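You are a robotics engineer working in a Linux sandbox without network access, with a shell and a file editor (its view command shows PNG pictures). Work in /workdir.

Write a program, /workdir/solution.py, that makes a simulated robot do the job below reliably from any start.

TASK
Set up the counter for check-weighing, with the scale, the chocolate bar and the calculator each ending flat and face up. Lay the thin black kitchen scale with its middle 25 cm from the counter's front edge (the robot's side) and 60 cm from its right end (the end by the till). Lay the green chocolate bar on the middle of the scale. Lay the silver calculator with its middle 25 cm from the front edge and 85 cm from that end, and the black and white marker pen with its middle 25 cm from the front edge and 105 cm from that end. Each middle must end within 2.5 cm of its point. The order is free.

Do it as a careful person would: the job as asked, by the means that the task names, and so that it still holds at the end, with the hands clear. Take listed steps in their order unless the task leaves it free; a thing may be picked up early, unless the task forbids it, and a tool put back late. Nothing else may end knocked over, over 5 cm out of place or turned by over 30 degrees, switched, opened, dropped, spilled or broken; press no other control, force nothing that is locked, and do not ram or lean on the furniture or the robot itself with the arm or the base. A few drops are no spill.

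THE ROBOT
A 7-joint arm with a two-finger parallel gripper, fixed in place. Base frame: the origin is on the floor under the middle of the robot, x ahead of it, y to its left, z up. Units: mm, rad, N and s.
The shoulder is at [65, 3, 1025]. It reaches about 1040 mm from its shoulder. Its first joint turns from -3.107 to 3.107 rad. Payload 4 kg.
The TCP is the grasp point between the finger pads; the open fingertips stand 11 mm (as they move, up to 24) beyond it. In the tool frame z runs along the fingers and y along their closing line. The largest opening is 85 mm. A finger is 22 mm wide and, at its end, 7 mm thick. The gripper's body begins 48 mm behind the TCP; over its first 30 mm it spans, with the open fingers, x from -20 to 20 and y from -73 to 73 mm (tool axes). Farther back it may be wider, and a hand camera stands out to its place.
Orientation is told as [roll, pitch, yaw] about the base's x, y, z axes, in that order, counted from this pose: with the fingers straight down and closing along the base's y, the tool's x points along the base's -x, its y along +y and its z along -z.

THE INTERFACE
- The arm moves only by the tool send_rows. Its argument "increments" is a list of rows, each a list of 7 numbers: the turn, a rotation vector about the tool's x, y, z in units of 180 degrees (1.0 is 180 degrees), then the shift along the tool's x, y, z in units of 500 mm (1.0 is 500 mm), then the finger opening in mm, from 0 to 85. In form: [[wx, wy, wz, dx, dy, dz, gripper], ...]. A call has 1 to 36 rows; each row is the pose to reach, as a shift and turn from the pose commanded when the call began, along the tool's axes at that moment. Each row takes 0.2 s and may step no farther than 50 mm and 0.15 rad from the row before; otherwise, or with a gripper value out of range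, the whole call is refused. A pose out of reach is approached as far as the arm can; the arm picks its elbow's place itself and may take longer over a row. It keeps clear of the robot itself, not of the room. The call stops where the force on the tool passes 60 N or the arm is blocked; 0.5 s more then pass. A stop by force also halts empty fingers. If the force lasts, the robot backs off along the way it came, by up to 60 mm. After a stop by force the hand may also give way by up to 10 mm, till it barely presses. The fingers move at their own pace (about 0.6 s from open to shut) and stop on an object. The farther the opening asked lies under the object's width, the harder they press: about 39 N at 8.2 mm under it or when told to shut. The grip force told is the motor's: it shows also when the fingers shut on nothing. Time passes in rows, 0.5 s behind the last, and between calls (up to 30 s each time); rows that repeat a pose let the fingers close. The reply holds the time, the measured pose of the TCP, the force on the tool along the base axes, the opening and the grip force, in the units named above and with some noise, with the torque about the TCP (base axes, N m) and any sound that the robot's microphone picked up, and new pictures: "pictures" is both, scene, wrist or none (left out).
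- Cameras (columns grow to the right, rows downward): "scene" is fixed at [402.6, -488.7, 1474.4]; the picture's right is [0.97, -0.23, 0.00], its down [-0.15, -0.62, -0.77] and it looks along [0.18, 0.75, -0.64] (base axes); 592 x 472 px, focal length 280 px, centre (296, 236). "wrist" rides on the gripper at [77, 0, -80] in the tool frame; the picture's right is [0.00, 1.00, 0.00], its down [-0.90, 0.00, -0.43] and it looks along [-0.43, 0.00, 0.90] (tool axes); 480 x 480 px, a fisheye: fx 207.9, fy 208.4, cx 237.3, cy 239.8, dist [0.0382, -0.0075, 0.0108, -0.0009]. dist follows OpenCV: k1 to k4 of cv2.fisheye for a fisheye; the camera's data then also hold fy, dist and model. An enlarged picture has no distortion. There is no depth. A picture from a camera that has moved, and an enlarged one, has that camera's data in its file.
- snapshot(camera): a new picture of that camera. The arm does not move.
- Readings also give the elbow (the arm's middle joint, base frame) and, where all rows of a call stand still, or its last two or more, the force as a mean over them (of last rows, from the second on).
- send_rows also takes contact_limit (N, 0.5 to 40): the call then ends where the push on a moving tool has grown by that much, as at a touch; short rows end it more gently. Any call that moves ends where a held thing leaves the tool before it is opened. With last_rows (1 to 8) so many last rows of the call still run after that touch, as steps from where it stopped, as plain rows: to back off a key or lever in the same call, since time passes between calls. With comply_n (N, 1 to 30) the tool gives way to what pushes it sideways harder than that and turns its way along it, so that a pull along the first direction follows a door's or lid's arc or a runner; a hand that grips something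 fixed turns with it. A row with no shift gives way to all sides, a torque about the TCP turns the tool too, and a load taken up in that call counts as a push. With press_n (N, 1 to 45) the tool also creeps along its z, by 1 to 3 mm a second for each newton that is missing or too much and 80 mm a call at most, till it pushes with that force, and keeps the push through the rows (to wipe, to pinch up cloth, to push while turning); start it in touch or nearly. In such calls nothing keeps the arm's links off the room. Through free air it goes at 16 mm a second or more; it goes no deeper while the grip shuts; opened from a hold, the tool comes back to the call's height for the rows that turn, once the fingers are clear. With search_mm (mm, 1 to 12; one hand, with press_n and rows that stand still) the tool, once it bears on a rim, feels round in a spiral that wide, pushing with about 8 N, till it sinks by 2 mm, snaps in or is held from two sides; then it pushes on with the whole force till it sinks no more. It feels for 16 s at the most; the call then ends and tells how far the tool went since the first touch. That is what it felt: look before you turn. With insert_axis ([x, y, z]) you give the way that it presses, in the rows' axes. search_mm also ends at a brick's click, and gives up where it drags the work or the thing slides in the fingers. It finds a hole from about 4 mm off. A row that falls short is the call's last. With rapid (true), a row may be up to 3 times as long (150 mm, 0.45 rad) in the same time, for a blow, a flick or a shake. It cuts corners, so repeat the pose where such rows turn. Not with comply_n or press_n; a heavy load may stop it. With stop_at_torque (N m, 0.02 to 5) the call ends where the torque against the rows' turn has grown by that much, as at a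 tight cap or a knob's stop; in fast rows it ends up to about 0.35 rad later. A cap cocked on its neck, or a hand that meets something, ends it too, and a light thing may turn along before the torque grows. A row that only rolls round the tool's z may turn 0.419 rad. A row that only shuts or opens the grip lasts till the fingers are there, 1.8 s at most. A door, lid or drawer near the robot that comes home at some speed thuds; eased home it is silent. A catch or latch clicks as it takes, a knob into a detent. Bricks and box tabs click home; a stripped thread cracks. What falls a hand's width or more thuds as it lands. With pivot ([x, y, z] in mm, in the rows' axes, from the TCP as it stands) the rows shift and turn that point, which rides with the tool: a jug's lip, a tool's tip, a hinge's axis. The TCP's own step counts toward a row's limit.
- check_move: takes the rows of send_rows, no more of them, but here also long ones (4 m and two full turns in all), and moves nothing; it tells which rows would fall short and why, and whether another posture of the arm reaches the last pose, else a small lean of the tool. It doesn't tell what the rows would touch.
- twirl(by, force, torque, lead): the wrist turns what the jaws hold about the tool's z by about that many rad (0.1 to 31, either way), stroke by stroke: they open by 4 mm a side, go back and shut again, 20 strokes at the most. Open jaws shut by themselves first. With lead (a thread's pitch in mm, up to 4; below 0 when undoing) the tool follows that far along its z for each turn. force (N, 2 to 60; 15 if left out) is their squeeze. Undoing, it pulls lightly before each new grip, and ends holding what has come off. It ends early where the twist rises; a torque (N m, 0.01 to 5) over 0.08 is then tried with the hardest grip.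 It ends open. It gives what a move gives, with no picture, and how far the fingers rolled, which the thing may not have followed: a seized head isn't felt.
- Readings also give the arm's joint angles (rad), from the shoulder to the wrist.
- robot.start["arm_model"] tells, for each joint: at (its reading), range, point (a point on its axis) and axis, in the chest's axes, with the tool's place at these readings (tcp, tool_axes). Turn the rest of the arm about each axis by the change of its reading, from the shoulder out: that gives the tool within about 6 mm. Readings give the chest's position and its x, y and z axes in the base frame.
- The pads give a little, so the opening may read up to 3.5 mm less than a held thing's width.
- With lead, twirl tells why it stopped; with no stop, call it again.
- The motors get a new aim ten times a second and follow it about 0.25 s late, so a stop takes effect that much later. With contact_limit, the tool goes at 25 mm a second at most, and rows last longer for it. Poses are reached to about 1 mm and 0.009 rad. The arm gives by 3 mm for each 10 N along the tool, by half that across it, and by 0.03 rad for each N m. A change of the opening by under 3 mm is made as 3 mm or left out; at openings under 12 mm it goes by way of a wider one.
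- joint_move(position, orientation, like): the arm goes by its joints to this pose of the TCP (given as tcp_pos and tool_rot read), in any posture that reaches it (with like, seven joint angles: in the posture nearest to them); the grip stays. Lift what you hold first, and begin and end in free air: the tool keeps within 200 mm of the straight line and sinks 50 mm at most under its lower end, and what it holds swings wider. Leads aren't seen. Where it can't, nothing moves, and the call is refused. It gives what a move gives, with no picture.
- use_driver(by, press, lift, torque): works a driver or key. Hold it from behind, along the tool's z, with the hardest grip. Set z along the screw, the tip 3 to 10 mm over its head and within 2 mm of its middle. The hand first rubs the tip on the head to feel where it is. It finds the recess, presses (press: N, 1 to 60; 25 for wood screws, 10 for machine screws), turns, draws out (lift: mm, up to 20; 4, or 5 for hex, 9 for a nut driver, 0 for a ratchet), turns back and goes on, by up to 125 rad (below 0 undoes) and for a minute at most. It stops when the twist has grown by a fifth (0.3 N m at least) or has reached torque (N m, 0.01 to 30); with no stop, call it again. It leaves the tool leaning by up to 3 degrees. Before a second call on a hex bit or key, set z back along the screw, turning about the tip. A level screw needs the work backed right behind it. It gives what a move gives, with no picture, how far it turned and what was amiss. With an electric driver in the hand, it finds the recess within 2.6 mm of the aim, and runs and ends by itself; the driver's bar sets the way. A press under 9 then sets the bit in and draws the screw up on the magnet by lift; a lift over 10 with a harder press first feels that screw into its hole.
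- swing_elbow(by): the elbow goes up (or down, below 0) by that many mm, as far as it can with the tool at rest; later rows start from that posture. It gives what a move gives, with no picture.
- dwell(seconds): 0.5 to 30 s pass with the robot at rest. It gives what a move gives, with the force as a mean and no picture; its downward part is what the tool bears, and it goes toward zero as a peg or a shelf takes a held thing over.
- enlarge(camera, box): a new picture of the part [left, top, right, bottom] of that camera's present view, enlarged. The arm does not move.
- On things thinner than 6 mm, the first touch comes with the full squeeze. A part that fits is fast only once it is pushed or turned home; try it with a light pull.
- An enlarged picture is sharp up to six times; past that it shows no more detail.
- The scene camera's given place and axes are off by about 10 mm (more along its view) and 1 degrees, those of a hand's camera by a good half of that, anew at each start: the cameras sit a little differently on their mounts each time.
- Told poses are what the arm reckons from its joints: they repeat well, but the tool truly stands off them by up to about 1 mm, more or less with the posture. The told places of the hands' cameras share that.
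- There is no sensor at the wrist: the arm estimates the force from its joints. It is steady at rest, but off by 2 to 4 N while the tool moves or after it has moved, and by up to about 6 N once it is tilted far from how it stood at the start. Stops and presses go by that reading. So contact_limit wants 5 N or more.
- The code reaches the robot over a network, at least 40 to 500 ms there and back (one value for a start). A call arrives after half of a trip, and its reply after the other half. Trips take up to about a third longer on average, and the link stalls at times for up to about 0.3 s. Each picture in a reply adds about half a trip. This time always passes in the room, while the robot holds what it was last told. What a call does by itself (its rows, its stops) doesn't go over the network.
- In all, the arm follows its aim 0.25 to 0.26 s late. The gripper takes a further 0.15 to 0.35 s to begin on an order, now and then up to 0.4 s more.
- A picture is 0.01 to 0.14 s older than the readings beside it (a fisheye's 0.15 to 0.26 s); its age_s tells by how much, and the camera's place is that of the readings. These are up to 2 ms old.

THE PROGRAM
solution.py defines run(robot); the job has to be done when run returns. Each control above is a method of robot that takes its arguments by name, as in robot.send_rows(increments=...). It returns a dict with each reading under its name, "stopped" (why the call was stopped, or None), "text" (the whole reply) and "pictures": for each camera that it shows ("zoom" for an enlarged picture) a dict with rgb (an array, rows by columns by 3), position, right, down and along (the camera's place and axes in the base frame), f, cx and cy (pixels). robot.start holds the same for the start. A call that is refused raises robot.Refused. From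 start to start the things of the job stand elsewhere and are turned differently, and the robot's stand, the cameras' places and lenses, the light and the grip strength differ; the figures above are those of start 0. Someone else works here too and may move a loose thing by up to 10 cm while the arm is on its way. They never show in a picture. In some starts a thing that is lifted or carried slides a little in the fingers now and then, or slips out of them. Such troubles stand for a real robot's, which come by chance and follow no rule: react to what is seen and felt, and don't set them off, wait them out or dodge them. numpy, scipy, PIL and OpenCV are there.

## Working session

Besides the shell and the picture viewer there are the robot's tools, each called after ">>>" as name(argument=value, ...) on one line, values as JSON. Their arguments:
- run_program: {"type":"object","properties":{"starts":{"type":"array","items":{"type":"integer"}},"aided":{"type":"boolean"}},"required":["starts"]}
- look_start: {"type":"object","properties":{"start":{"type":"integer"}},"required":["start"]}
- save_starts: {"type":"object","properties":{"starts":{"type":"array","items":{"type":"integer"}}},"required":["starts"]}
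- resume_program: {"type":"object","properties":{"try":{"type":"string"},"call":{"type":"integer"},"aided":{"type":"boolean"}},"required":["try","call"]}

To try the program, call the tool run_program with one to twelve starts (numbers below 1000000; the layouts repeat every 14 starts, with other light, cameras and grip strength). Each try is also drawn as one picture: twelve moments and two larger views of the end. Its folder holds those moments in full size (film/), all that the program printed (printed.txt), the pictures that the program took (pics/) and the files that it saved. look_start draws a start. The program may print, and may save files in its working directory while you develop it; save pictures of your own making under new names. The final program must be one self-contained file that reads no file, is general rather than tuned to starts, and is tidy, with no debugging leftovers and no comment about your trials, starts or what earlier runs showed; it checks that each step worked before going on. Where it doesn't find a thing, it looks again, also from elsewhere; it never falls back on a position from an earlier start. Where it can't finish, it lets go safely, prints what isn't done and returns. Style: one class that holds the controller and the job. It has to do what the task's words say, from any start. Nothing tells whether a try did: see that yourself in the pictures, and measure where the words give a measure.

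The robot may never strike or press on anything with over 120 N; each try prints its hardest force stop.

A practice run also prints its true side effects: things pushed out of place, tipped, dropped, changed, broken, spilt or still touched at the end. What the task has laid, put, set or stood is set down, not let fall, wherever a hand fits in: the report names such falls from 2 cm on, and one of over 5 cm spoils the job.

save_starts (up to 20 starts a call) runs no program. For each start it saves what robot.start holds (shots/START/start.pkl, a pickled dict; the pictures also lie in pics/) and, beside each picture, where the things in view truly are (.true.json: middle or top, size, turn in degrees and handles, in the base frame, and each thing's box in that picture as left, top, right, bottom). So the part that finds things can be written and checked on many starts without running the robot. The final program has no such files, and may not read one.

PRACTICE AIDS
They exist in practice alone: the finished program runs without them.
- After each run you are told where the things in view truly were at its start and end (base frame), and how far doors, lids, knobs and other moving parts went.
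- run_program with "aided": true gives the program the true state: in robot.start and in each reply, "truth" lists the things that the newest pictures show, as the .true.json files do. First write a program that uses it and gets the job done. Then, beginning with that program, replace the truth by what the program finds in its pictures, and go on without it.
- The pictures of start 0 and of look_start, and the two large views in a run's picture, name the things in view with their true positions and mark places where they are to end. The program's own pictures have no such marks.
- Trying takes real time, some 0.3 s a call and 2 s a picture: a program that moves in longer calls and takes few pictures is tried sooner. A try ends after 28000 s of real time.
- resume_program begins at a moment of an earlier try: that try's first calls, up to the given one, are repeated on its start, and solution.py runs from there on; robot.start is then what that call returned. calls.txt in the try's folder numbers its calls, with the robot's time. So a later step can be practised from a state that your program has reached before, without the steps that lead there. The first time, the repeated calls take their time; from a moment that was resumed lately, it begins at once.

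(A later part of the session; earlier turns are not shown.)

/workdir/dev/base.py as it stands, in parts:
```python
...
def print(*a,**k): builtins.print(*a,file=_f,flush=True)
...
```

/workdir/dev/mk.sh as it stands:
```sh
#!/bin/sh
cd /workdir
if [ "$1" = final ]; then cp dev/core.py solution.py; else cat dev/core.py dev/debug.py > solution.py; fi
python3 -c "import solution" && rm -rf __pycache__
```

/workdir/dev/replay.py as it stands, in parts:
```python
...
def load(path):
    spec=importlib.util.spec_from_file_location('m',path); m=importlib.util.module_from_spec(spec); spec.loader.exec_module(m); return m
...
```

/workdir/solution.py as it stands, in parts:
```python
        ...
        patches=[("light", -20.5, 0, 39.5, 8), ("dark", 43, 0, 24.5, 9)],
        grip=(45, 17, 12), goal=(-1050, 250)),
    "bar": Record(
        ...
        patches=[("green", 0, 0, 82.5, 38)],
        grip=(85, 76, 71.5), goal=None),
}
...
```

View /workdir/runs/017_start216/film.png

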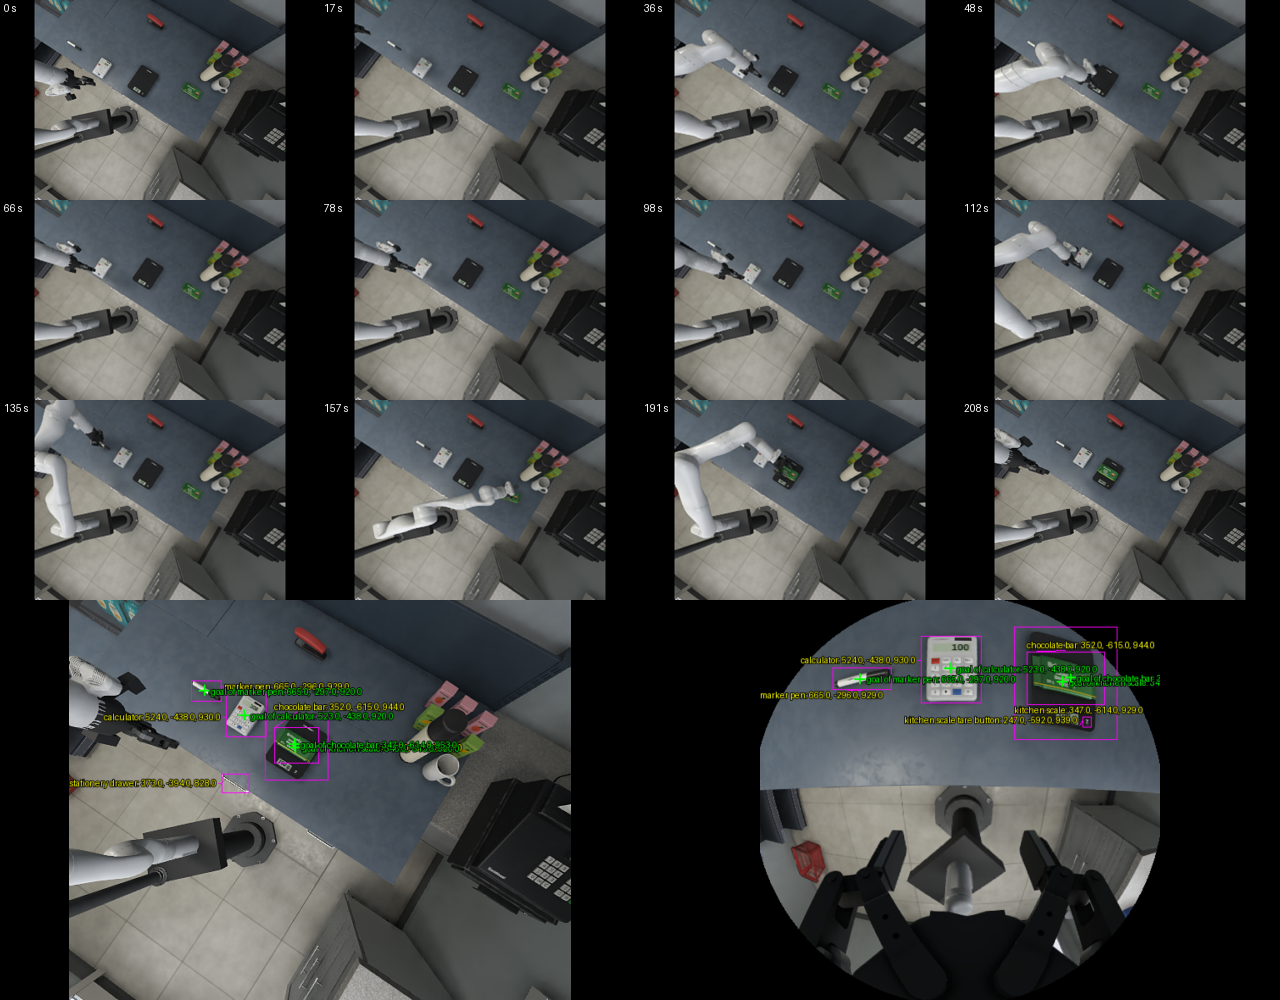

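```bash
cd /workdir && ls runs/018_start223; head -c 1500 runs/018_start223/calls.txt; echo; for d in runs/017_* runs/018_*; do echo "$d printed: [$(cat $d/printed.txt)] left=$(grep -c 'left the tool' $d/calls.txt)"; done
cat > dev/meas.py <<'EOF'
import numpy as np
# start: top, yaw, scale, bar, calculator, pen (true end positions as reported)
D={210:((576,541),-45,(582,307),(583,308),(405,488),(262,631)),
211:((576,541),-45,(576,307),(575,306),(401,488),(259,628)),
212:((576,470),-45,(581,237),(579,236),(401,416),(258,558)),
213:((611,506),-45,(612,278),(612,277),(438,452),(294,594)),
214:((576,541),-45,(576,312),(576,312),(403,488),(258,628)),
215:((541,506),-45,(542,277),(542,276),(367,453),(225,593)),
216:((576,-612),-135,(347,-614),(352,-615),(524,-438),(665,-296)),
217:((611,577),-45,(616,348),(617,350),(442,524),(297,666)),
218:((612,576),-45,(615,348),(615,348),(438,522),(295,664)),
219:((576,541),-45,(577,313),(576,314),(401,491),(259,630)),
220:((612,576),-45,(617,352),(616,353),(439,524),(297,664)),
221:((576,612),-45,(582,381),(582,383),(405,561),(263,701)),
222:((576,541),-45,(579,312),(579,314),(406,486),(262,629)),
223:((576,541),-45,(579,313),(580,314),(403,488),(261,629))}
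for k,(top,yaw,s,b,c,p) in D.items():
    a=np.radians(yaw); R=np.array([[np.cos(a),-np.sin(a)],[np.sin(a),np.cos(a)]])
    f=lambda q:R.T@(np.subtract(q,top))-[765,-410]
    print(k,np.round([np.linalg.norm(f(s)-[-600,250]),np.linalg.norm(np.subtract(b,s)),np.linalg.norm(f(c)-[-850,250]),np.linalg.norm(f(p)-[-1050,250])],1))
EOF
python3 dev/meas.py
```

```text
calls.txt
film
film.png
pics
printed.txt
solution.py
1 0.1 s snapshot
2 8.6 s joint_move
3 8.9 s snapshot
4 12.6 s send_rows
5 12.8 s snapshot
6 18.4 s send_rows
7 18.6 s snapshot
8 25.1 s send_rows
9 25.4 s snapshot
10 32.1 s send_rows
11 32.3 s snapshot
12 38.6 s send_rows
13 39.1 s snapshot
14 45.2 s send_rows
15 46.6 s send_rows
16 52.8 s send_rows
17 53.0 s snapshot
18 57.5 s send_rows
19 57.7 s snapshot
20 59.7 s send_rows
21 60.0 s snapshot
22 62.2 s send_rows
23 62.5 s snapshot
24 70.2 s send_rows
25 71.2 s send_rows
26 72.5 s send_rows
27 76.3 s send_rows
28 76.5 s snapshot
29 79.6 s send_rows
30 79.8 s snapshot
31 81.9 s send_rows
32 82.1 s snapshot
33 84.3 s send_rows
34 84.6 s snapshot
35 86.7 s send_rows
36 87.6 s send_rows
37 89.0 s send_rows
38 91.7 s send_rows
39 92.0 s snapshot
40 95.4 s send_rows
41 95.7 s snapshot
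42 100.6 s send_rows
43 100.9 s snapshot
44 102.9 s send_rows
45 103.2 s snapshot
46 105.5 s send_rows
47 105.7 s snapshot
48 111.0 s send_rows
49 111.9 s send_rows
50 113.3 s send_rows
51 117.7 s send_rows
52 117.9 s snapshot
53 120.2 s send_rows
54 120.5 s snapshot
55 122.5 s send_rows
56 122.8 s snapshot
57 125.0 s send_rows
58 125.3 s snapshot
59 130.7 s send_rows
60 131.7 s send_rows
61 133.0 s send_rows
62 134.8 s send_rows
63 135.0 s snapshot
64 138.1 s send_rows
65 138.3 s snapshot
66 141.6 s send_rows
67 141.9 s snapshot
68 143.1 s send_rows
69 144.9 s send_rows
70 145.1 s snapshot
71 147.4 s send_rows
72 147.6 s snapshot
73 149.2 s send_rows
74 151.8 s send_rows
75 153.9 s send_rows
76 155
runs/017_start210 printed: [] left=0
runs/017_start211 printed: [] left=0
runs/017_start212 printed: [] left=0
runs/017_start213 printed: [] left=0
runs/017_start214 printed: [] left=0
runs/017_start215 printed: [] left=0
runs/017_start216 printed: [] left=0
runs/018_start217 printed: [] left=0
runs/018_start218 printed: [] left=0
runs/018_start219 printed: [] left=0
runs/018_start220 printed: [] left=0
runs/018_start221 printed: [] left=0
runs/018_start222 printed: [] left=0
runs/018_start223 printed: [] left=0
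210 [4.9 1.4 2.2 1.7]
211 [5.5 1.4 1.8 2.7]
212 [3.5 2.2 2.  3.4]
213 [3.1 1.  1.  2.4]
214 [3.6 0.  0.2 3.6]
215 [2.7 1.  0.8 1.9]
216 [1.7 5.1 1.3 1.5]
217 [1.7 2.2 4.2 0.9]
218 [1.9 0.  1.2 2.4]
219 [3.1 1.4 3.5 2.4]
220 [6.  1.4 1.1 0.5]
221 [2.7 2.  3.  1.8]
222 [1.  2.  3.8 0.8]
223 [1.9 1.4 0.2 0.5]
```

```bash
cd /workdir && python3 - <<'EOF'
import glob,itertools
for d in sorted(glob.glob('runs/017_*')+glob.glob('runs/018_*'))+['runs/015_start102']:
    L=[l.split() for l in open(d+'/calls.txt') if l.strip()]
    s=''
    for k,g in itertools.groupby(L,key=lambda l:l[3]):
        g=list(g)
        s+={'snapshot':'.'*len(g),'joint_move':'J','send_rows':str(len(g))}[k]
    print(d[5:],s[15:])
EOF
ls runs/018_start217/pics | head -5; ls runs/018_start217/pics | wc -l; cat dev/mont.py
```

```text
017_start210 1.1.1.4.1.1.1.4.1.1.2.1.1.1.1.4.1.1.1.4.1.1.2.1.6.1.1.2.1.6.1.1.1.1J.
017_start211 1.1.1.4.1.1.1.4.1.1.1.1.4.1.1.2.1.6.1.1.2.1.6.1.1.1.1J.
017_start212 1.1.1.4.1.1.1.4.1.1.1.1.4.1.1.2.1.6.1.1.2.1.5.1.1.2.1.6.1.1.1.1J.
017_start213 1.1.1.4.1.1.1.4.1.1.1.1.4.1.1.1.4.1.1.2.1.6.1.1.2.1.6.1.1.1.1J.
017_start214 1.1.1.4.1.1.1.4.1.1.1.1.4.1.1.1.4.1.1.2.1.6.1.1.2.1.6.1.1.1.1J.
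017_start215 .1.1.1.4.1.1.1.4.1.1.1.1.4.1.1.1.4.1.1.2.1.6.1.1.2.1.6.1.1.1.1J.
017_start216 1.1.1.4.1.1.1.2.1.1.1.4.1.1.1.4.1.1.2.1.6.1.1.1.1.4.1.1.1.4.1.2.1.5.1.1.1.1.1J.
018_start217 1.1.2.1.1.1.1.4.1.1.1.4.1.1.1.1.4.1.1.1.4.1.1.2.1.6.1.1.1.1.5.1.1.2.1.6.1.1.1.1J.
018_start218 1.1.1.4.1.1.1.4.1.1.1.4.1.1.1.4.1.1.1.1.4.1.1.2.1.6.1.1.2.1.6.1.1.1.1J.
018_start219 1.1.1.4.1.1.1.4.1.1.1.4.1.1.1.1.4.1.1.1.4.1.1.2.1.6.1.1.2.1.6.1.1.1.1J.
018_start220 1.1.1.4.1.1.1.4.1.1.1.1.4.1.1.1.4.1.1.2.1.6.1.1.2.1.6.1.1.1.1J.
018_start221 1.1.1.4.1.1.1.4.1.1.1.1.4.1.1.1.4.1.1.2.1.6.1.1.2.1.6.1.1.1.1J.
018_start222 1.2.1.1.1.1.4.1.1.1.4.1.1.1.1.4.1.1.1.4.1.1.2.1.6.1.1.2.1.5.1.1.1.1J.
018_start223 1.1.1.4.1.1.1.4.1.1.1.1.4.1.1.1.4.1.1.2.1.6.1.1.2.1.6.1.1.1.1J.
015_start102 1.1.1.4.1.1.1.4.1.1.2.1.1.1.1.4.1.1.1.4.1.1.2.1.6.1.1.2.1.5.1.1.2.1.5.1.1.2.1.5.1.1.2.1.6.1.1.1.1J.
000_scene.json
000_scene.png
000_wrist.json
000_wrist.png
001_wrist.json
100
import sys
from PIL import Image, ImageDraw
out=sys.argv[1]; cols=int(sys.argv[2]); fs=sys.argv[3:]
ims=[Image.open(f).convert('RGB') for f in fs]
w=max(i.width for i in ims); h=max(i.height for i in ims)
W=Image.new('RGB',(w*cols,h*((len(ims)+cols-1)//cols)))
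for k,i in enumerate(ims):
    ImageDraw.Draw(i).text((3,3),fs[k][-22:],fill=(255,255,0)); W.paste(i,(w*(k%cols),h*(k//cols)))
W.save(out); print(W.size)
```

```bash
cd /workdir && for s in 017_start212 017_start216 018_start217 018_start222; do echo $s; python3 - $s <<'EOF'
import sys,itertools
L=[l.split() for l in open('runs/'+sys.argv[1]+'/calls.txt') if l.strip()]
n=0
for k,g in itertools.groupby(L,key=lambda l:l[3]):
    g=list(g)
    if k=='snapshot': n+=len(g)
    if k=='send_rows' and len(g)>=5: print('  after picture',n,[(x[0],x[1]) for x in g])
EOF
done; ls runs/017_start216/pics | tail -4
```

```text
017_start212
  after picture 25 [('62', '115.8'), ('63', '118.3'), ('64', '120.7'), ('65', '121.8'), ('66', '123.0'), ('67', '126.2')]
  after picture 30 [('78', '140.5'), ('79', '142.5'), ('80', '143.6'), ('81', '144.8'), ('82', '147.4')]
  after picture 35 [('93', '158.0'), ('94', '163.0'), ('95', '165.4'), ('96', '166.5'), ('97', '167.7'), ('98', '171.1')]
017_start216
  after picture 28 [('69', '129.2'), ('70', '132.9'), ('71', '135.1'), ('72', '136.3'), ('73', '137.5'), ('74', '140.9')]
  after picture 41 [('107', '185.5'), ('108', '191.3'), ('109', '192.4'), ('110', '193.6'), ('111', '197.0')]
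018_start217
  after picture 33 [('82', '144.5'), ('83', '147.0'), ('84', '149.4'), ('85', '150.6'), ('86', '151.8'), ('87', '154.9')]
  after picture 38 [('97', '169.0'), ('98', '170.4'), ('99', '171.6'), ('100', '172.8'), ('101', '175.7')]
  after picture 43 [('112', '186.8'), ('113', '191.3'), ('114', '193.7'), ('115', '195.3'), ('116', '196.5'), ('117', '199.9')]
018_start222
  after picture 32 [('80', '178.7'), ('81', '182.4'), ('82', '184.9'), ('83', '186.8'), ('84', '188.3'), ('85', '191.8')]
  after picture 37 [('96', '210.8'), ('97', '217.1'), ('98', '218.6'), ('99', '220.1'), ('100', '223.6')]
146_wrist.json
146_wrist.png
149_wrist.json
149_wrist.png
```

```bash
cd /workdir && f(){ ls runs/$1/pics/*_wrist.png | sed -n "$2"; }; python3 dev/mont.py /tmp/m1.png 4 $(f 017_start212 31,32p) $(f 018_start217 39,40p) $(f 017_start216 42,43p) $(f 018_start222 38,39p); python3 dev/mont.py /tmp/m2.png 4 $(f 017_start216 30,41p)
```

```text
(1920, 960)
(1920, 1440)
```

View /tmp/m1.png

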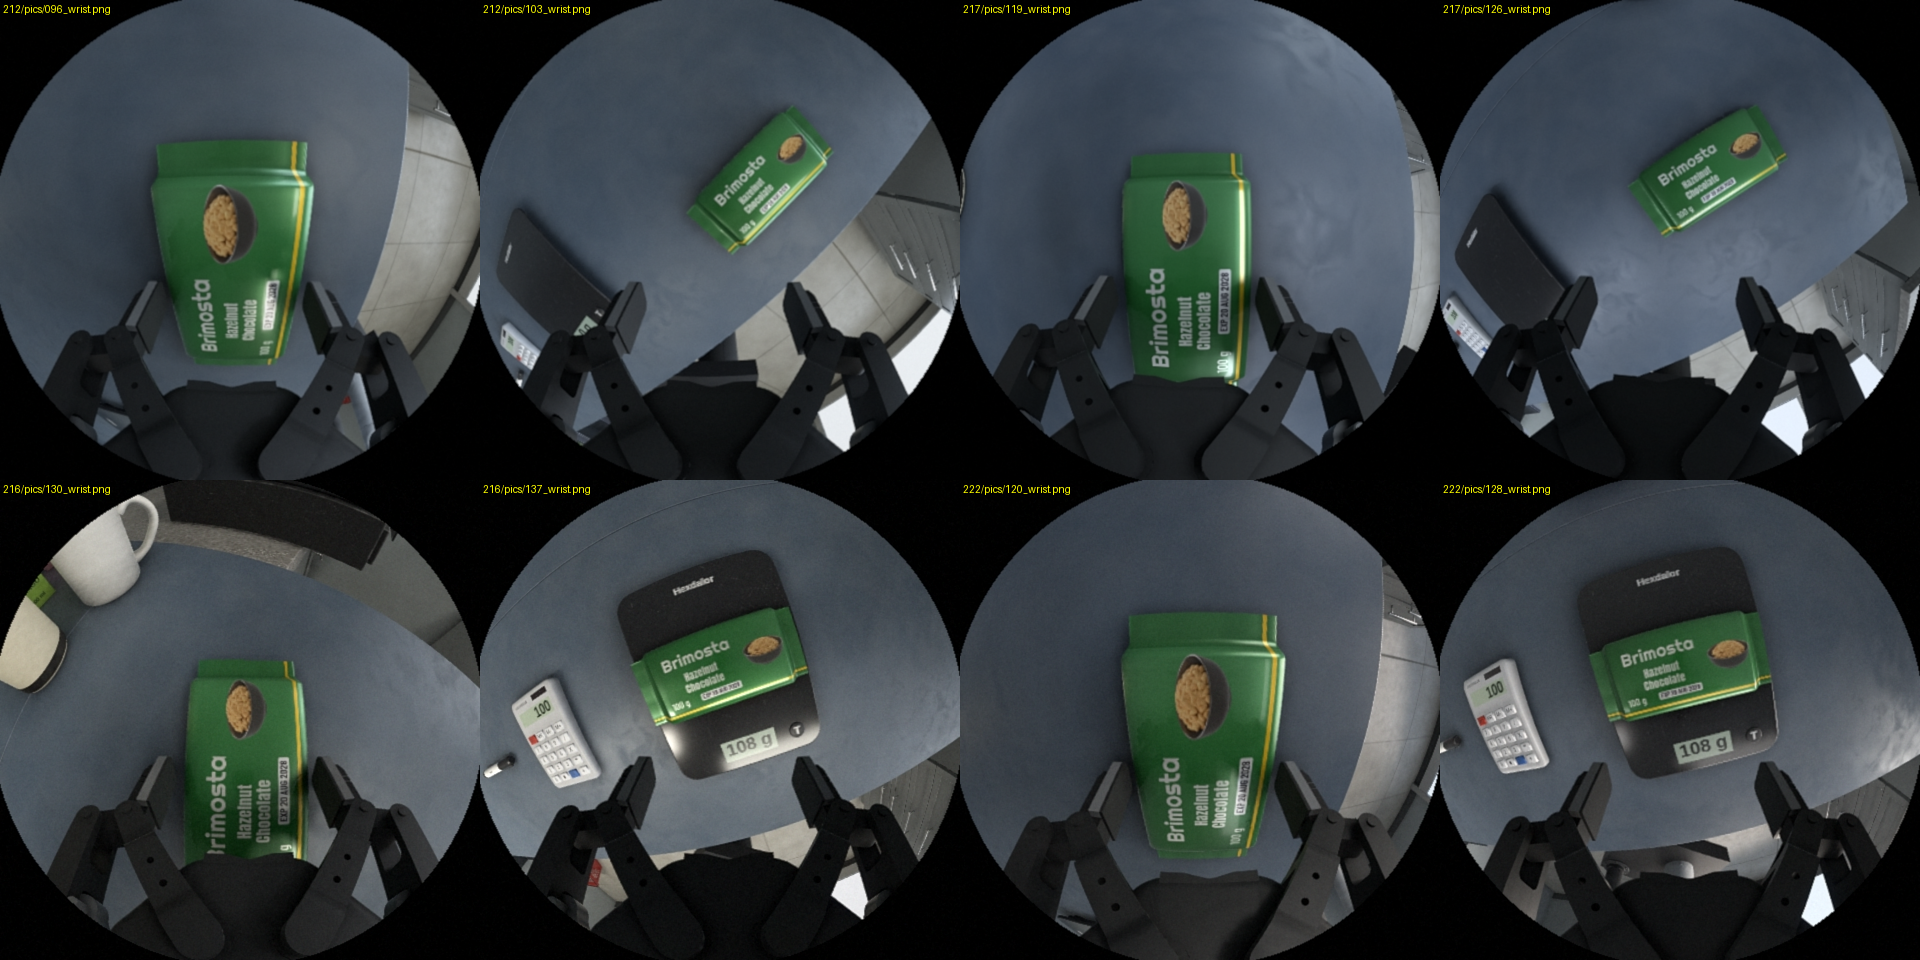

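View /tmp/m2.png

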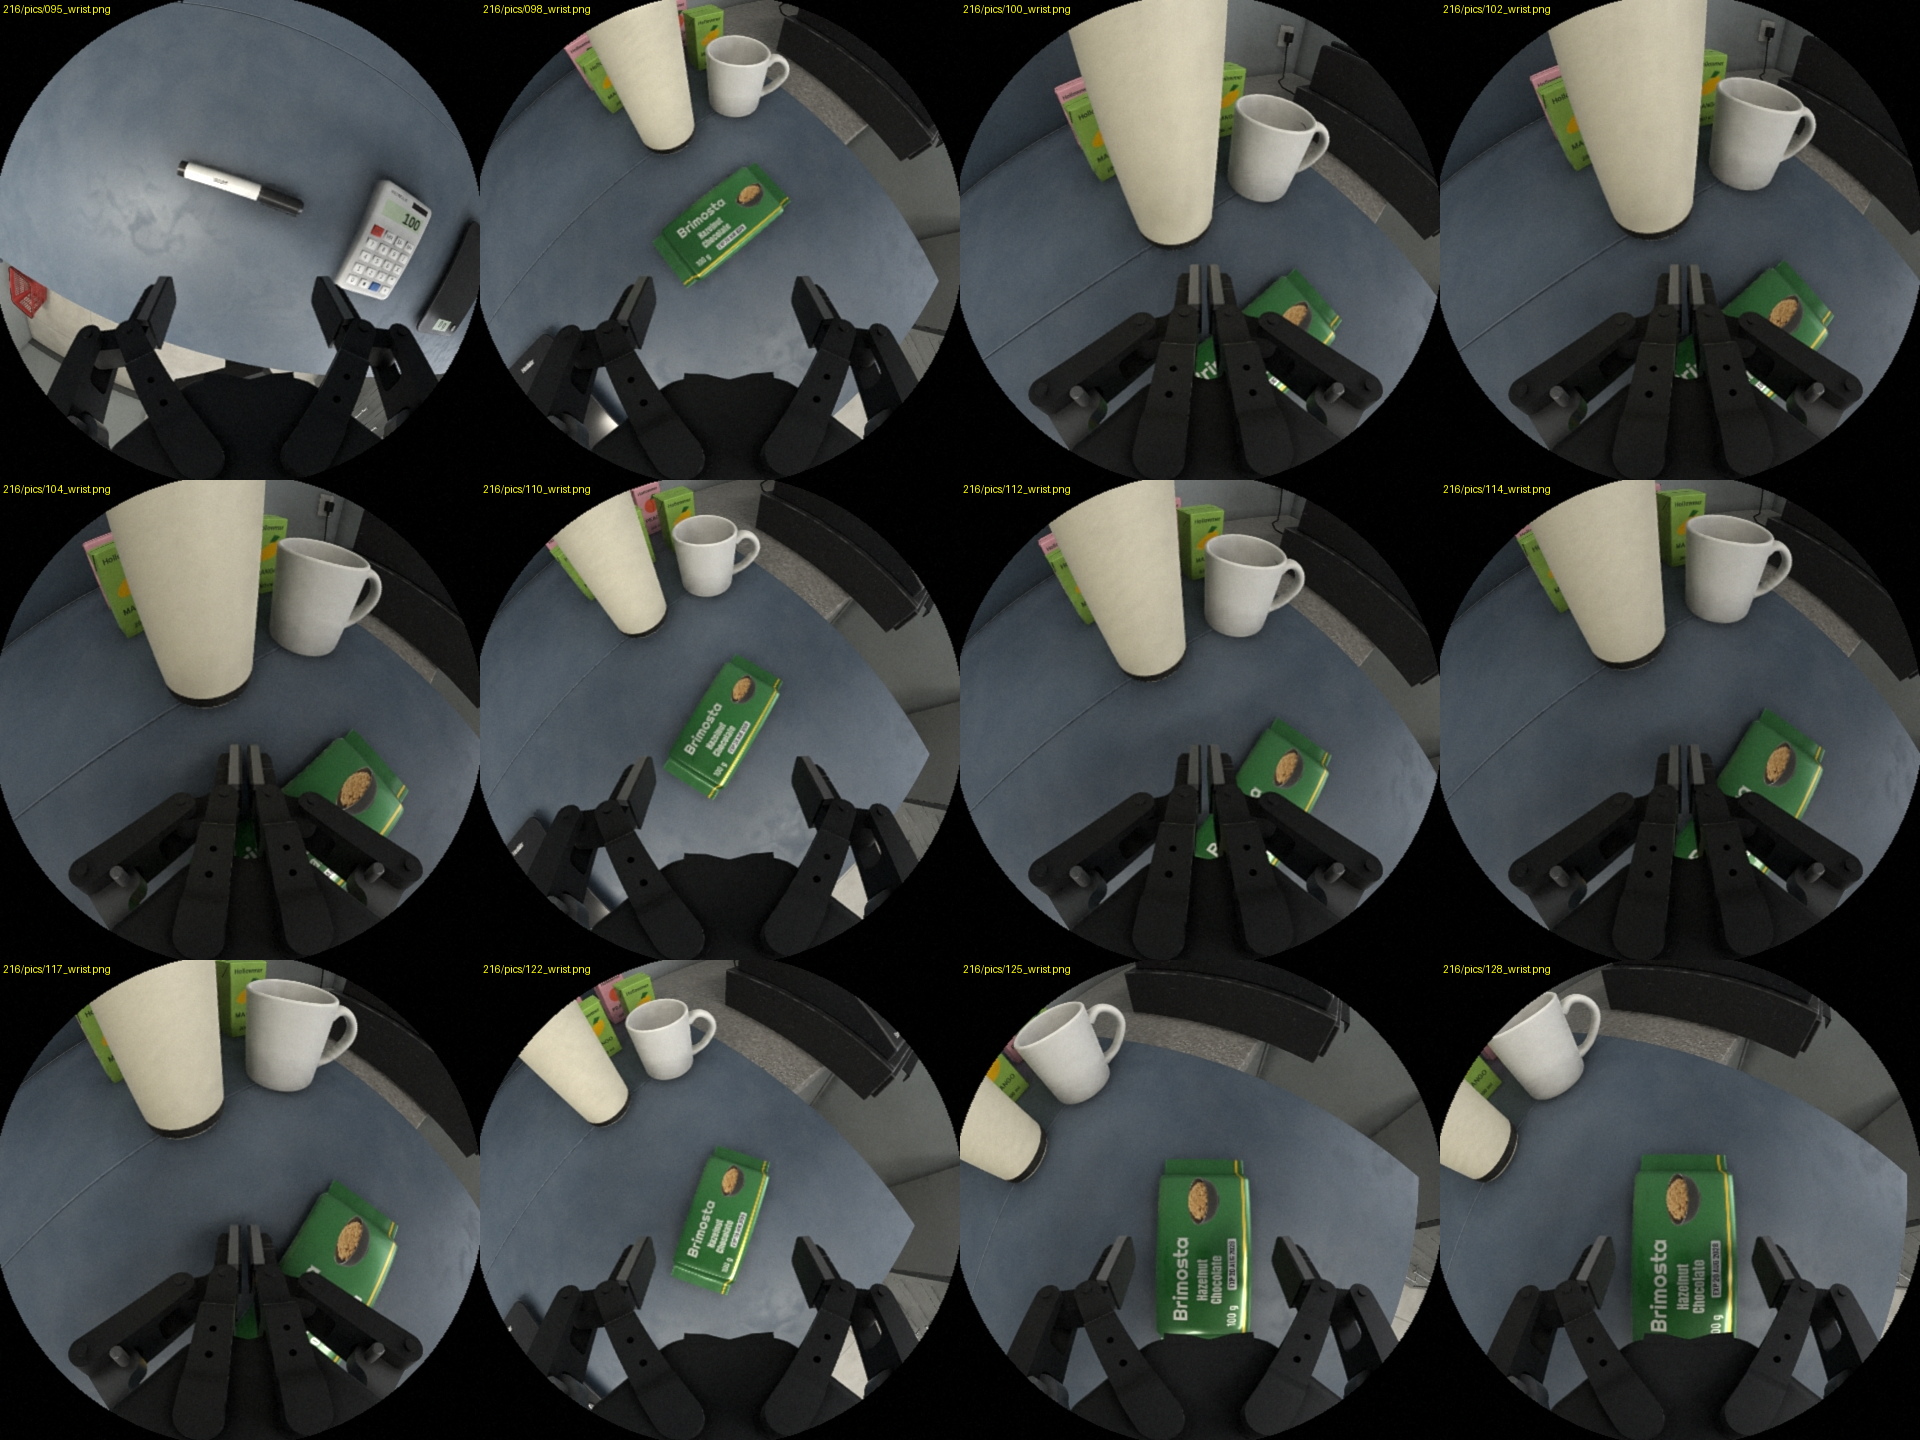

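```bash
cd /workdir && cp solution.py dev/old/final_v1.py && dev/mk.sh
```

```text
(no output)
```

>>> run_program(starts=[212,216,217,222], aided=true)

```text
start 212: the program ran to its end; ended at 186 s after 106 calls; force stops 0; side effects: none; picture: runs/019_start212/film.png
truly, at the start (base frame, mm): kitchen scale middle [505.0, 146.0, 929.0], turned -45.0 degrees; packing counter top [576.0, 470.0, 920.0], turned -45.0 degrees; chocolate bar middle [719.0, -114.0, 926.0], turned -45.0 degrees; calculator middle [295.0, 311.0, 930.0], turned -45.0 degrees; marker pen middle [184.0, 478.0, 929.0], turned -45.0 degrees; stationery drawer middle [358.0, 267.0, 828.0], slid to 0.0 (shut 0.0, open 250.0)
truly, at the end (base frame, mm): kitchen scale middle [580.0, 237.0, 929.0], turned -46.0 degrees; packing counter top [576.0, 470.0, 920.0], turned -45.0 degrees; chocolate bar middle [580.0, 236.0, 944.0], turned -46.0 degrees; calculator middle [401.0, 417.0, 930.0], turned -44.0 degrees; marker pen middle [259.0, 558.0, 929.0], turned -45.0 degrees; kitchen scale tare button middle [557.0, 138.0, 939.0], slid to -0.0 (shut 0.0, open 2.0)
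truly, parts that move: stationery drawer slides from 0 (shut) to 250 (open) mm: 0 at the start, 0 to 0 on the way, 0 at the end; kitchen scale tare button slides from 0 (shut) to 2 (open) mm: -0 at the start, -0 to -0 on the way, -0 at the end

start 216: the program ran to its end; ended at 232 s after 137 calls; force stops 0; side effects: none; picture: runs/019_start216/film.png
truly, at the start (base frame, mm): kitchen scale middle [296.0, -563.0, 929.0], turned -135.0 degrees; packing counter top [576.0, -612.0, 920.0], turned -135.0 degrees; chocolate bar middle [137.0, -922.0, 926.0], turned -135.0 degrees; calculator middle [472.0, -260.0, 930.0], turned -135.0 degrees; marker pen middle [715.0, -60.0, 929.0], turned -135.0 degrees; stationery drawer middle [373.0, -394.0, 828.0], slid to 0.0 (shut 0.0, open 250.0); kitchen scale tare button middle [196.0, -541.0, 939.0], slid to -0.0 (shut 0.0, open 2.0)
truly, at the end (base frame, mm): kitchen scale middle [347.0, -614.0, 929.0], turned -135.0 degrees; packing counter top [576.0, -612.0, 920.0], turned -135.0 degrees; chocolate bar middle [349.0, -614.0, 944.0], turned -135.0 degrees; calculator middle [522.0, -440.0, 930.0], turned -135.0 degrees; marker pen middle [663.0, -297.0, 929.0], turned -135.0 degrees; stationery drawer middle [373.0, -394.0, 828.0], slid to 0.0 (shut 0.0, open 250.0); kitchen scale tare button middle [247.0, -592.0, 939.0], slid to -0.0 (shut 0.0, open 2.0)
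truly, parts that move: stationery drawer slides from 0 (shut) to 250 (open) mm: 0 at the start, 0 to 0 on the way, 0 at the end; kitchen scale tare button slides from 0 (shut) to 2 (open) mm: -0 at the start, -0 to -0 on the way, -0 at the end; cleaning drawer slides from 0 (shut) to 250 (open) mm: 0 at the start, 0 to 0 on the way, 0 at the end; spares drawer slides from 0 (shut) to 250 (open) mm: 0 at the start, 0 to 0 on the way, 0 at the end; stapler arm turns from 0 (shut) to 9 (open) degrees: -0 at the start, -0 to -0 on the way, -0 at the end

start 217: the program ran to its end; ended at 212 s after 127 calls; force stops 0; side effects: none; picture: runs/019_start217/film.png
truly, at the start (base frame, mm): kitchen scale middle [541.0, 390.0, 929.0], turned -45.0 degrees; packing counter top [611.0, 577.0, 920.0], turned -45.0 degrees; chocolate bar middle [806.0, 98.0, 926.0], turned -45.0 degrees; calculator middle [324.0, 446.0, 930.0], turned -45.0 degrees; marker pen middle [219.0, 557.0, 929.0], turned -45.0 degrees; kitchen scale tare button middle [519.0, 290.0, 939.0], slid to -0.0 (shut 0.0, open 2.0); stationery drawer middle [394.0, 373.0, 828.0], slid to 0.0 (shut 0.0, open 250.0)
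truly, at the end (base frame, mm): kitchen scale middle [618.0, 351.0, 929.0], turned -46.0 degrees; packing counter top [611.0, 577.0, 920.0], turned -45.0 degrees; chocolate bar middle [619.0, 352.0, 944.0], turned -46.0 degrees; calculator middle [441.0, 523.0, 930.0], turned -45.0 degrees; marker pen middle [298.0, 664.0, 929.0], turned -45.0 degrees; kitchen scale tare button middle [594.0, 252.0, 939.0], slid to -0.0 (shut 0.0, open 2.0); stationery drawer middle [394.0, 373.0, 828.0], slid to 0.0 (shut 0.0, open 250.0)
truly, parts that move: kitchen scale tare button slides from 0 (shut) to 2 (open) mm: -0 at the start, -0 to -0 on the way, -0 at the end; stationery drawer slides from 0 (shut) to 250 (open) mm: 0 at the start, 0 to 0 on the way, 0 at the end; cleaning drawer slides from 0 (shut) to 250 (open) mm: 0 at the start, 0 to 0 on the way, 0 at the end; spares drawer slides from 0 (shut) to 250 (open) mm: 0 at the start, 0 to 0 on the way, 0 at the end; stapler arm turns from 0 (shut) to 9 (open) degrees: -0 at the start, -0 to -0 on the way, -0 at the end

start 222: the program ran to its end; ended at 252 s after 119 calls; force stops 0; side effects: none; picture: runs/019_start222/film.png
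truly, at the start (base frame, mm): kitchen scale middle [506.0, 335.0, 929.0], turned -45.0 degrees; packing counter top [576.0, 541.0, 920.0], turned -45.0 degrees; chocolate bar middle [758.0, -61.0, 926.0], turned -45.0 degrees; calculator middle [194.0, 433.0, 930.0], turned -45.0 degrees; marker pen middle [49.0, 605.0, 929.0], turned -45.0 degrees; spares drawer middle [37.0, 659.0, 828.0], slid to 0.0 (shut 0.0, open 250.0); stationery drawer middle [359.0, 337.0, 828.0], slid to 0.0 (shut 0.0, open 250.0)
truly, at the end (base frame, mm): kitchen scale middle [578.0, 313.0, 929.0], turned -46.0 degrees; packing counter top [576.0, 541.0, 920.0], turned -45.0 degrees; chocolate bar middle [579.0, 313.0, 944.0], turned -46.0 degrees; calculator middle [404.0, 490.0, 930.0], turned -45.0 degrees; marker pen middle [262.0, 629.0, 930.0], turned -46.0 degrees; kitchen scale tare button middle [555.0, 213.0, 939.0], slid to -0.0 (shut 0.0, open 2.0); stationery drawer middle [359.0, 337.0, 828.0], slid to 0.0 (shut 0.0, open 250.0)
truly, parts that move: spares drawer slides from 0 (shut) to 250 (open) mm: 0 at the start, 0 to 0 on the way, 0 at the end; stationery drawer slides from 0 (shut) to 250 (open) mm: 0 at the start, 0 to 0 on the way, 0 at the end; kitchen scale tare button slides from 0 (shut) to 2 (open) mm: -0 at the start, -0 to -0 on the way, -0 at the end; cleaning drawer slides from 0 (shut) to 250 (open) mm: 0 at the start, 0 to 0 on the way, 0 at the end; stapler arm turns from 0 (shut) to 9 (open) degrees: -0 at the start, -0 to -0 on the way, -0 at the end
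```

```bash
cd /workdir && for s in 212 216 217 222; do echo == $s; grep -A7 'carry bar' runs/019_start$s/dbg.txt | cut -c1-190; done
```

```text
== 212
  carry bar err [-1.9  0.9  0.4] [-253.81   99.07   17.35    0.      0.     85.  ] -> [-599.04  247.46   35.35   -0.01    0.     71.5 ] 0.12
    fingers 71.5 #91 t=163 hand=[-253.97   98.8    17.71    0.      0.     71.5 ] w=75.7 gf=13.7 F=[2.2, -0.2, 1.7] q=[-0.09  1.    0.3   0.59 -0.25  1.57 -0.52]
      TRUE move chocolate bar [-596.65  247.44   -0.02] z 959.0 tilt 1
      TRUE move chocolate bar [-597.36  248.15   -0.02] z 945.0 tilt 1
      #93 stopped: stopped in row 10: the force on the tool changed by as much as was asked; the commanded pose now lies on the row's line, as far along as the tool got [-1.2, 0.6, 3.1]
    fingers 85 #94 t=173 hand=[-599.19  247.87   35.71   -0.01    0.     85.  ] w=85.1 gf=0.0 F=[-0.5, 0.7, 2.8] q=[ 0.6   0.7   0.34  1.17 -0.22  1.31 -1.08]
    carried True
    fit bar 1.0 [-597.6   246.1    -0.02] bare 0.0 #97
== 216
  carry bar err [-0.7  0.5  0.3] [-218.07  226.72   21.      0.26    0.75   85.  ] -> [-606.26  249.79   39.     -0.01    0.75   71.5 ] 0.87
    fingers 71.5 #107 t=190 hand=[-217.9   226.71   21.41    0.26    0.75   71.5 ] w=75.7 gf=16.5 F=[0.9, -0.2, 0.7] q=[-1.33  1.16  0.39  0.52  0.13  0.9  -0.76]
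      TRUE move chocolate bar [-248.59  225.66    0.22] z 926.0 tilt 0
      #108 stopped: stopped in row 8: the held thing left the tool; the commanded pose is now the measured one [1.6, -0.8, -0.4]
    fingers 85 #109 t=194 hand=[-299.99  227.44   32.61    0.16    0.76   85.  ] w=85.2 gf=0.0 F=[1.6, -0.7, -0.1] q=[-1.15  1.04  0.46  0.77  0.23  0.88 -1.01]
    carried FAILED
    fit bar 0.17 [-289.09  218.19    0.22] bare 0.24 #112
    search bar 0.8 [-248.    228.      0.26]
--
  carry bar err [0.2 1.2 0.1] [-250.67  226.33   21.07    0.23    0.69   85.  ] -> [-605.81  249.79   39.07   -0.01    0.69   71.5 ] 0.81
    fingers 71.5 #122 t=209 hand=[-250.64  226.31   20.61    0.22    0.69   71.5 ] w=75.7 gf=16.4 F=[2.1, 0.5, 0.2] q=[-1.3   1.13  0.36  0.54  0.15  0.98 -0.81]
      TRUE move chocolate bar [-602.78  248.59   -0.  ] z 960.0 tilt 1
      TRUE move chocolate bar [-602.78  248.59   -0.  ] z 945.0 tilt 0
    fingers 85 #125 t=217 hand=[-605.96  250.36   36.41    0.      0.69   85.  ] w=85.2 gf=0.0 F=[0.9, 0.2, 0.7] q=[-0.63  0.96  0.54  0.92  0.26  1.23 -1.49]
    carried True
    fit bar 1.0 [-603.64  250.36    0.  ] bare 0.0 #128
  locate bar [-603.64  250.36    0.  ] err [-0.2  1.1  0.2] 
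== 217
  carry bar err [ 0.3 -0.1  0.2] [-293.75  206.27   20.53    0.      0.4    85.  ] -> [-606.08  254.56   38.53   -0.02    0.4    71.5 ] 0.54
    fingers 71.5 #98 t=171 hand=[-293.26  205.95   20.45    0.      0.4    71.5 ] w=75.5 gf=14.8 F=[-1.1, -1.4, -0.3] q=[ 0.34  1.08  0.29  0.5   0.08  1.37 -1.01]
      TRUE move chocolate bar [-302.73  207.1    -0.02] z 926.0 tilt 0
      #99 stopped: stopped in row 6: the held thing left the tool; the commanded pose is now the measured one [0.3, 0.5, -0.7]
    fingers 85 #100 t=174 hand=[-358.58  215.53   32.65   -0.01    0.41   85.  ] w=85.1 gf=0.0 F=[-0.2, 1.1, -0.4] q=[ 0.46  0.98  0.32  0.68  0.11  1.31 -1.12]
    carried FAILED
    fit bar 0.08 [-353.71  216.07   -0.  ] bare 0.29 #103
    search bar 0.81 [-304.  208.    0.]
--
  carry bar err [-0.   1.8  0.5] [-306.09  208.94   20.53   -0.01    0.4    85.  ] -> [-606.08  254.56   38.53   -0.02    0.4    71.5 ] 0.54
    fingers 71.5 #112 t=188 hand=[-305.7   208.66   21.05   -0.01    0.4    71.5 ] w=75.5 gf=15.2 F=[-1.0, -0.2, 0.2] q=[ 0.35  1.07  0.28  0.52  0.1   1.37 -1.05]
      TRUE move chocolate bar [-602.47  255.65   -0.02] z 958.0 tilt 1
      TRUE move chocolate bar [-602.47  254.24   -0.02] z 945.0 tilt 1
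      #114 stopped: stopped in row 9: the force on the tool changed by as much as was asked; the commanded pose now lies on the row's line, as far along as the tool got [-0.6, 0.6, 0.7]
    fingers 85 #115 t=197 hand=[-605.87  254.1    38.65   -0.02    0.41   85.  ] w=85.1 gf=0.1 F=[-0.5, 0.6, 0.1] q=[ 0.86  0.93  0.33  0.78  0.14  1.43 -1.49]
    carried True
    fit bar 1.0 [-602.24  255.18   -0.02] bare 0.0 #118
== 222
  carry bar err [-1.2 -0.  -0.2] [-212.93  112.58   18.43   -0.      0.1    85.  ] -> [-604.51  249.55   36.43   -0.01    0.1    71.5 ] 0.24
    fingers 71.5 #104 t=222 hand=[-212.91  112.6    18.2    -0.      0.1    71.5 ] w=75.6 gf=10.2 F=[-0.6, 2.1, 2.0] q=[-0.06  1.03  0.01  0.53  0.06  1.51 -0.73]
      TRUE move chocolate bar [-601.97  248.63   -0.02] z 960.0 tilt 0
      TRUE move chocolate bar [-602.68  250.75   -0.02] z 944.0 tilt 0
    fingers 85 #107 t=233 hand=[-604.66  250.32   36.     -0.02    0.11   85.  ] w=85.2 gf=0.0 F=[1.3, 0.3, 1.0] q=[ 0.61  0.77  0.01  1.    0.1   1.35 -1.42]
    carried True
    fit bar 1.0 [-603.26  249.98   -0.02] bare 0.0 #110
  locate bar [-603.26  249.98   -0.02] err [-1.3 -0.1 -0.3] 
```

```bash
cd /workdir && python3 - <<'EOF'
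import pickle,glob
for d in sorted(glob.glob('runs/01[1-9]_start*')):
    try: start,log=pickle.load(open(d+'/log.pkl','rb'))
    except Exception: continue
    out=[]
    for i,(k,kw,r) in enumerate(log):
        if k=='send_rows' and isinstance(r,dict) and len(kw['increments'])==1 and r['gripper_force']>3 and kw['increments'][0][6] in (12,71.5):
            n=log[i+1][2]
            out.append(f"{'pen' if r['grip_width']<30 else 'bar'} {r['gripper_force']:.0f}N->{n['gripper_force']:.0f}N w{n['grip_width']}"+(' SLIP' if n['stopped'] and 'left' in n['stopped'] else ''))
    print(d[5:],' | '.join(out))
EOF
```

```text
011_start1 pen 12N->13N w16.7 | bar 11N->11N w75.6
011_start2 pen 22N->23N w16.7 | bar 24N->24N w75.6
011_start3 pen 14N->14N w16.4 | bar 12N->12N w75.6
011_start4 pen 25N->21N w16.4 | bar 21N->0N w72.0 SLIP | bar 20N->21N w75.6
011_start5 pen 17N->16N w16.7 | bar 15N->15N w75.6
011_start6 pen 16N->16N w16.8 | bar 16N->16N w75.6
011_start7 pen 16N->16N w16.9 | bar 16N->15N w75.6
012_start10 pen 10N->11N w16.9 | bar 8N->9N w75.6
012_start11 pen 17N->17N w16.7 | bar 13N->14N w75.6
012_start12 pen 22N->22N w16.8 | bar 23N->0N w71.5 SLIP | bar 23N->23N w75.6
012_start13 pen 15N->15N w16.7 | bar 15N->15N w75.6
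012_start8 pen 19N->0N w12.0 SLIP | pen 19N->20N w16.8 | bar 16N->16N w75.6
012_start9 pen 15N->15N w16.7 | bar 14N->15N w75.6
013_start1 pen 13N->13N w16.7 | bar 11N->11N w75.6
013_start16 pen 12N->12N w16.6 | bar 12N->0N w71.7 SLIP | bar 13N->12N w75.5
013_start18 pen 16N->15N w16.6 | bar 13N->13N w75.5
013_start19 pen 24N->24N w16.8 | bar 24N->24N w75.6
013_start20 pen 18N->18N w16.8 | bar 18N->19N w75.6
013_start23 pen 20N->20N w16.9 | bar 20N->20N w75.7
013_start26 pen 12N->0N w11.6 SLIP | pen 11N->12N w16.8 | bar 10N->10N w75.6
014_start14 pen 16N->16N w16.9 | bar 16N->15N w75.7 | bar 16N->15N w75.7
014_start21 pen 18N->19N w16.7 | bar 19N->19N w75.6 | bar 18N->0N w71.8 SLIP | bar 15N->16N w75.6
014_start22 pen 13N->13N w16.7 | bar 13N->14N w75.5 | bar 13N->0N w72.1 SLIP | bar 12N->0N w72.1 SLIP | bar 14N->13N w75.5
014_start24 pen 22N->21N w16.8 | bar 18N->18N w75.6 | bar 18N->18N w75.6
014_start25 pen 14N->14N w16.8 | bar 14N->14N w75.6 | bar 16N->16N w75.6 | bar 14N->14N w75.6
014_start3 pen 14N->14N w16.7 | bar 13N->12N w75.6 | bar 15N->15N w76.0
015_start100 pen 15N->15N w16.8 | bar 12N->12N w75.6
015_start101 pen 19N->19N w16.5 | bar 18N->18N w75.7
015_start102 pen 19N->19N w16.8 | bar 18N->0N w71.7 SLIP | bar 19N->0N w71.1 SLIP | bar 18N->0N w71.7 SLIP | bar 19N->19N w75.6
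015_start103 pen 8N->9N w16.8 | bar 9N->9N w75.5
015_start104 pen 17N->17N w16.6 | bar 17N->16N w75.6
015_start105 pen 11N->11N w16.8 | bar 8N->8N w75.6
015_start106 pen 21N->21N w16.9 | bar 17N->17N w75.7
015_start107 pen 9N->9N w16.4 | bar 10N->10N w75.6
016_start102 pen 18N->18N w16.8
019_start212 pen 14N->14N w16.8 | bar 14N->14N w75.7
019_start216 pen 17N->16N w16.8 | bar 16N->0N w71.6 SLIP | bar 16N->17N w75.7
019_start217 pen 18N->16N w16.6 | bar 15N->0N w71.7 SLIP | bar 15N->15N w75.5
019_start222 pen 11N->0N w12.0 SLIP | pen 12N->12N w16.8 | bar 10N->11N w75.6
```

```bash
cd /workdir && dev/mk.sh && sed -i 's/grip=(45, 17, 12)/grip=(45, 17, 6)/; s/grip=(85, 76, 71.5)/grip=(85, 76, 66)/' solution.py && grep -n 'grip=(' solution.py
```

```text
39:        grip=(45, 17, 6), goal=(-1050, 250)),
43:        grip=(85, 76, 66), goal=None),
```

>>> run_program(starts=[102,216,217], aided=true)

```text
start 102: the program ran to its end; ended at 220 s after 104 calls; force stops 0; side effects: none; picture: runs/020_start102/film.png
truly, at the start (base frame, mm): kitchen scale middle [469.0, 317.0, 929.0], turned -45.0 degrees; packing counter top [576.0, 541.0, 920.0], turned -45.0 degrees; chocolate bar middle [776.0, -66.0, 926.0], turned -45.0 degrees; calculator middle [268.0, 429.0, 930.0], turned -45.0 degrees; marker pen middle [82.0, 578.0, 929.0], turned -45.0 degrees; kitchen scale tare button middle [447.0, 218.0, 939.0], slid to -0.0 (shut 0.0, open 2.0); stationery drawer middle [359.0, 337.0, 828.0], slid to 0.0 (shut 0.0, open 250.0)
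truly, at the end (base frame, mm): kitchen scale middle [577.0, 315.0, 929.0], turned -46.0 degrees; packing counter top [576.0, 541.0, 920.0], turned -45.0 degrees; chocolate bar middle [579.0, 317.0, 944.0], turned -46.0 degrees; calculator middle [404.0, 490.0, 930.0], turned -46.0 degrees; marker pen middle [262.0, 632.0, 929.0], turned -45.0 degrees; kitchen scale tare button middle [554.0, 216.0, 939.0], slid to -0.0 (shut 0.0, open 2.0)
truly, parts that move: kitchen scale tare button slides from 0 (shut) to 2 (open) mm: -0 at the start, -0 to -0 on the way, -0 at the end; stationery drawer slides from 0 (shut) to 250 (open) mm: 0 at the start, 0 to 0 on the way, 0 at the end; stapler arm turns from 0 (shut) to 9 (open) degrees: -0 at the start, -0 to -0 on the way, -0 at the end

start 216: the program ran to its end; ended at 197 s after 111 calls; force stops 0; side effects: none; picture: runs/020_start216/film.png
truly, at the start (base frame, mm): kitchen scale middle [296.0, -563.0, 929.0], turned -135.0 degrees; packing counter top [576.0, -612.0, 920.0], turned -135.0 degrees; chocolate bar middle [137.0, -922.0, 926.0], turned -135.0 degrees; calculator middle [472.0, -260.0, 930.0], turned -135.0 degrees; marker pen middle [715.0, -60.0, 929.0], turned -135.0 degrees; stationery drawer middle [373.0, -394.0, 828.0], slid to 0.0 (shut 0.0, open 250.0); kitchen scale tare button middle [196.0, -541.0, 939.0], slid to -0.0 (shut 0.0, open 2.0)
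truly, at the end (base frame, mm): kitchen scale middle [347.0, -614.0, 929.0], turned -135.0 degrees; packing counter top [576.0, -612.0, 920.0], turned -135.0 degrees; chocolate bar middle [350.0, -613.0, 944.0], turned -135.0 degrees; calculator middle [523.0, -440.0, 930.0], turned -135.0 degrees; marker pen middle [664.0, -297.0, 929.0], turned -135.0 degrees; stationery drawer middle [373.0, -394.0, 828.0], slid to 0.0 (shut 0.0, open 250.0); kitchen scale tare button middle [248.0, -592.0, 939.0], slid to -0.0 (shut 0.0, open 2.0)
truly, parts that move: stationery drawer slides from 0 (shut) to 250 (open) mm: 0 at the start, 0 to 0 on the way, 0 at the end; kitchen scale tare button slides from 0 (shut) to 2 (open) mm: -0 at the start, -0 to -0 on the way, -0 at the end; cleaning drawer slides from 0 (shut) to 250 (open) mm: 0 at the start, 0 to 0 on the way, 0 at the end; spares drawer slides from 0 (shut) to 250 (open) mm: 0 at the start, 0 to 0 on the way, 0 at the end; stapler arm turns from 0 (shut) to 9 (open) degrees: -0 at the start, -0 to -0 on the way, -0 at the end

start 217: the program ran to its end; ended at 199 s after 119 calls; force stops 0; side effects: none; picture: runs/020_start217/film.png
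truly, at the start (base frame, mm): kitchen scale middle [541.0, 390.0, 929.0], turned -45.0 degrees; packing counter top [611.0, 577.0, 920.0], turned -45.0 degrees; chocolate bar middle [806.0, 98.0, 926.0], turned -45.0 degrees; calculator middle [324.0, 446.0, 930.0], turned -45.0 degrees; marker pen middle [219.0, 557.0, 929.0], turned -45.0 degrees; kitchen scale tare button middle [519.0, 290.0, 939.0], slid to -0.0 (shut 0.0, open 2.0); stationery drawer middle [394.0, 373.0, 828.0], slid to 0.0 (shut 0.0, open 250.0)
truly, at the end (base frame, mm): kitchen scale middle [615.0, 348.0, 929.0], turned -46.0 degrees; packing counter top [611.0, 577.0, 920.0], turned -45.0 degrees; chocolate bar middle [616.0, 351.0, 944.0], turned -46.0 degrees; calculator middle [441.0, 525.0, 930.0], turned -45.0 degrees; marker pen middle [299.0, 666.0, 929.0], turned -45.0 degrees; kitchen scale tare button middle [592.0, 249.0, 939.0], slid to -0.0 (shut 0.0, open 2.0); stationery drawer middle [394.0, 373.0, 828.0], slid to 0.0 (shut 0.0, open 250.0)
truly, parts that move: kitchen scale tare button slides from 0 (shut) to 2 (open) mm: -0 at the start, -0 to -0 on the way, -0 at the end; stationery drawer slides from 0 (shut) to 250 (open) mm: 0 at the start, 0 to 0 on the way, 0 at the end; cleaning drawer slides from 0 (shut) to 250 (open) mm: 0 at the start, 0 to 0 on the way, 0 at the end; spares drawer slides from 0 (shut) to 250 (open) mm: 0 at the start, 0 to 0 on the way, 0 at the end; stapler arm turns from 0 (shut) to 9 (open) degrees: -0 at the start, -0 to -0 on the way, -0 at the end
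```

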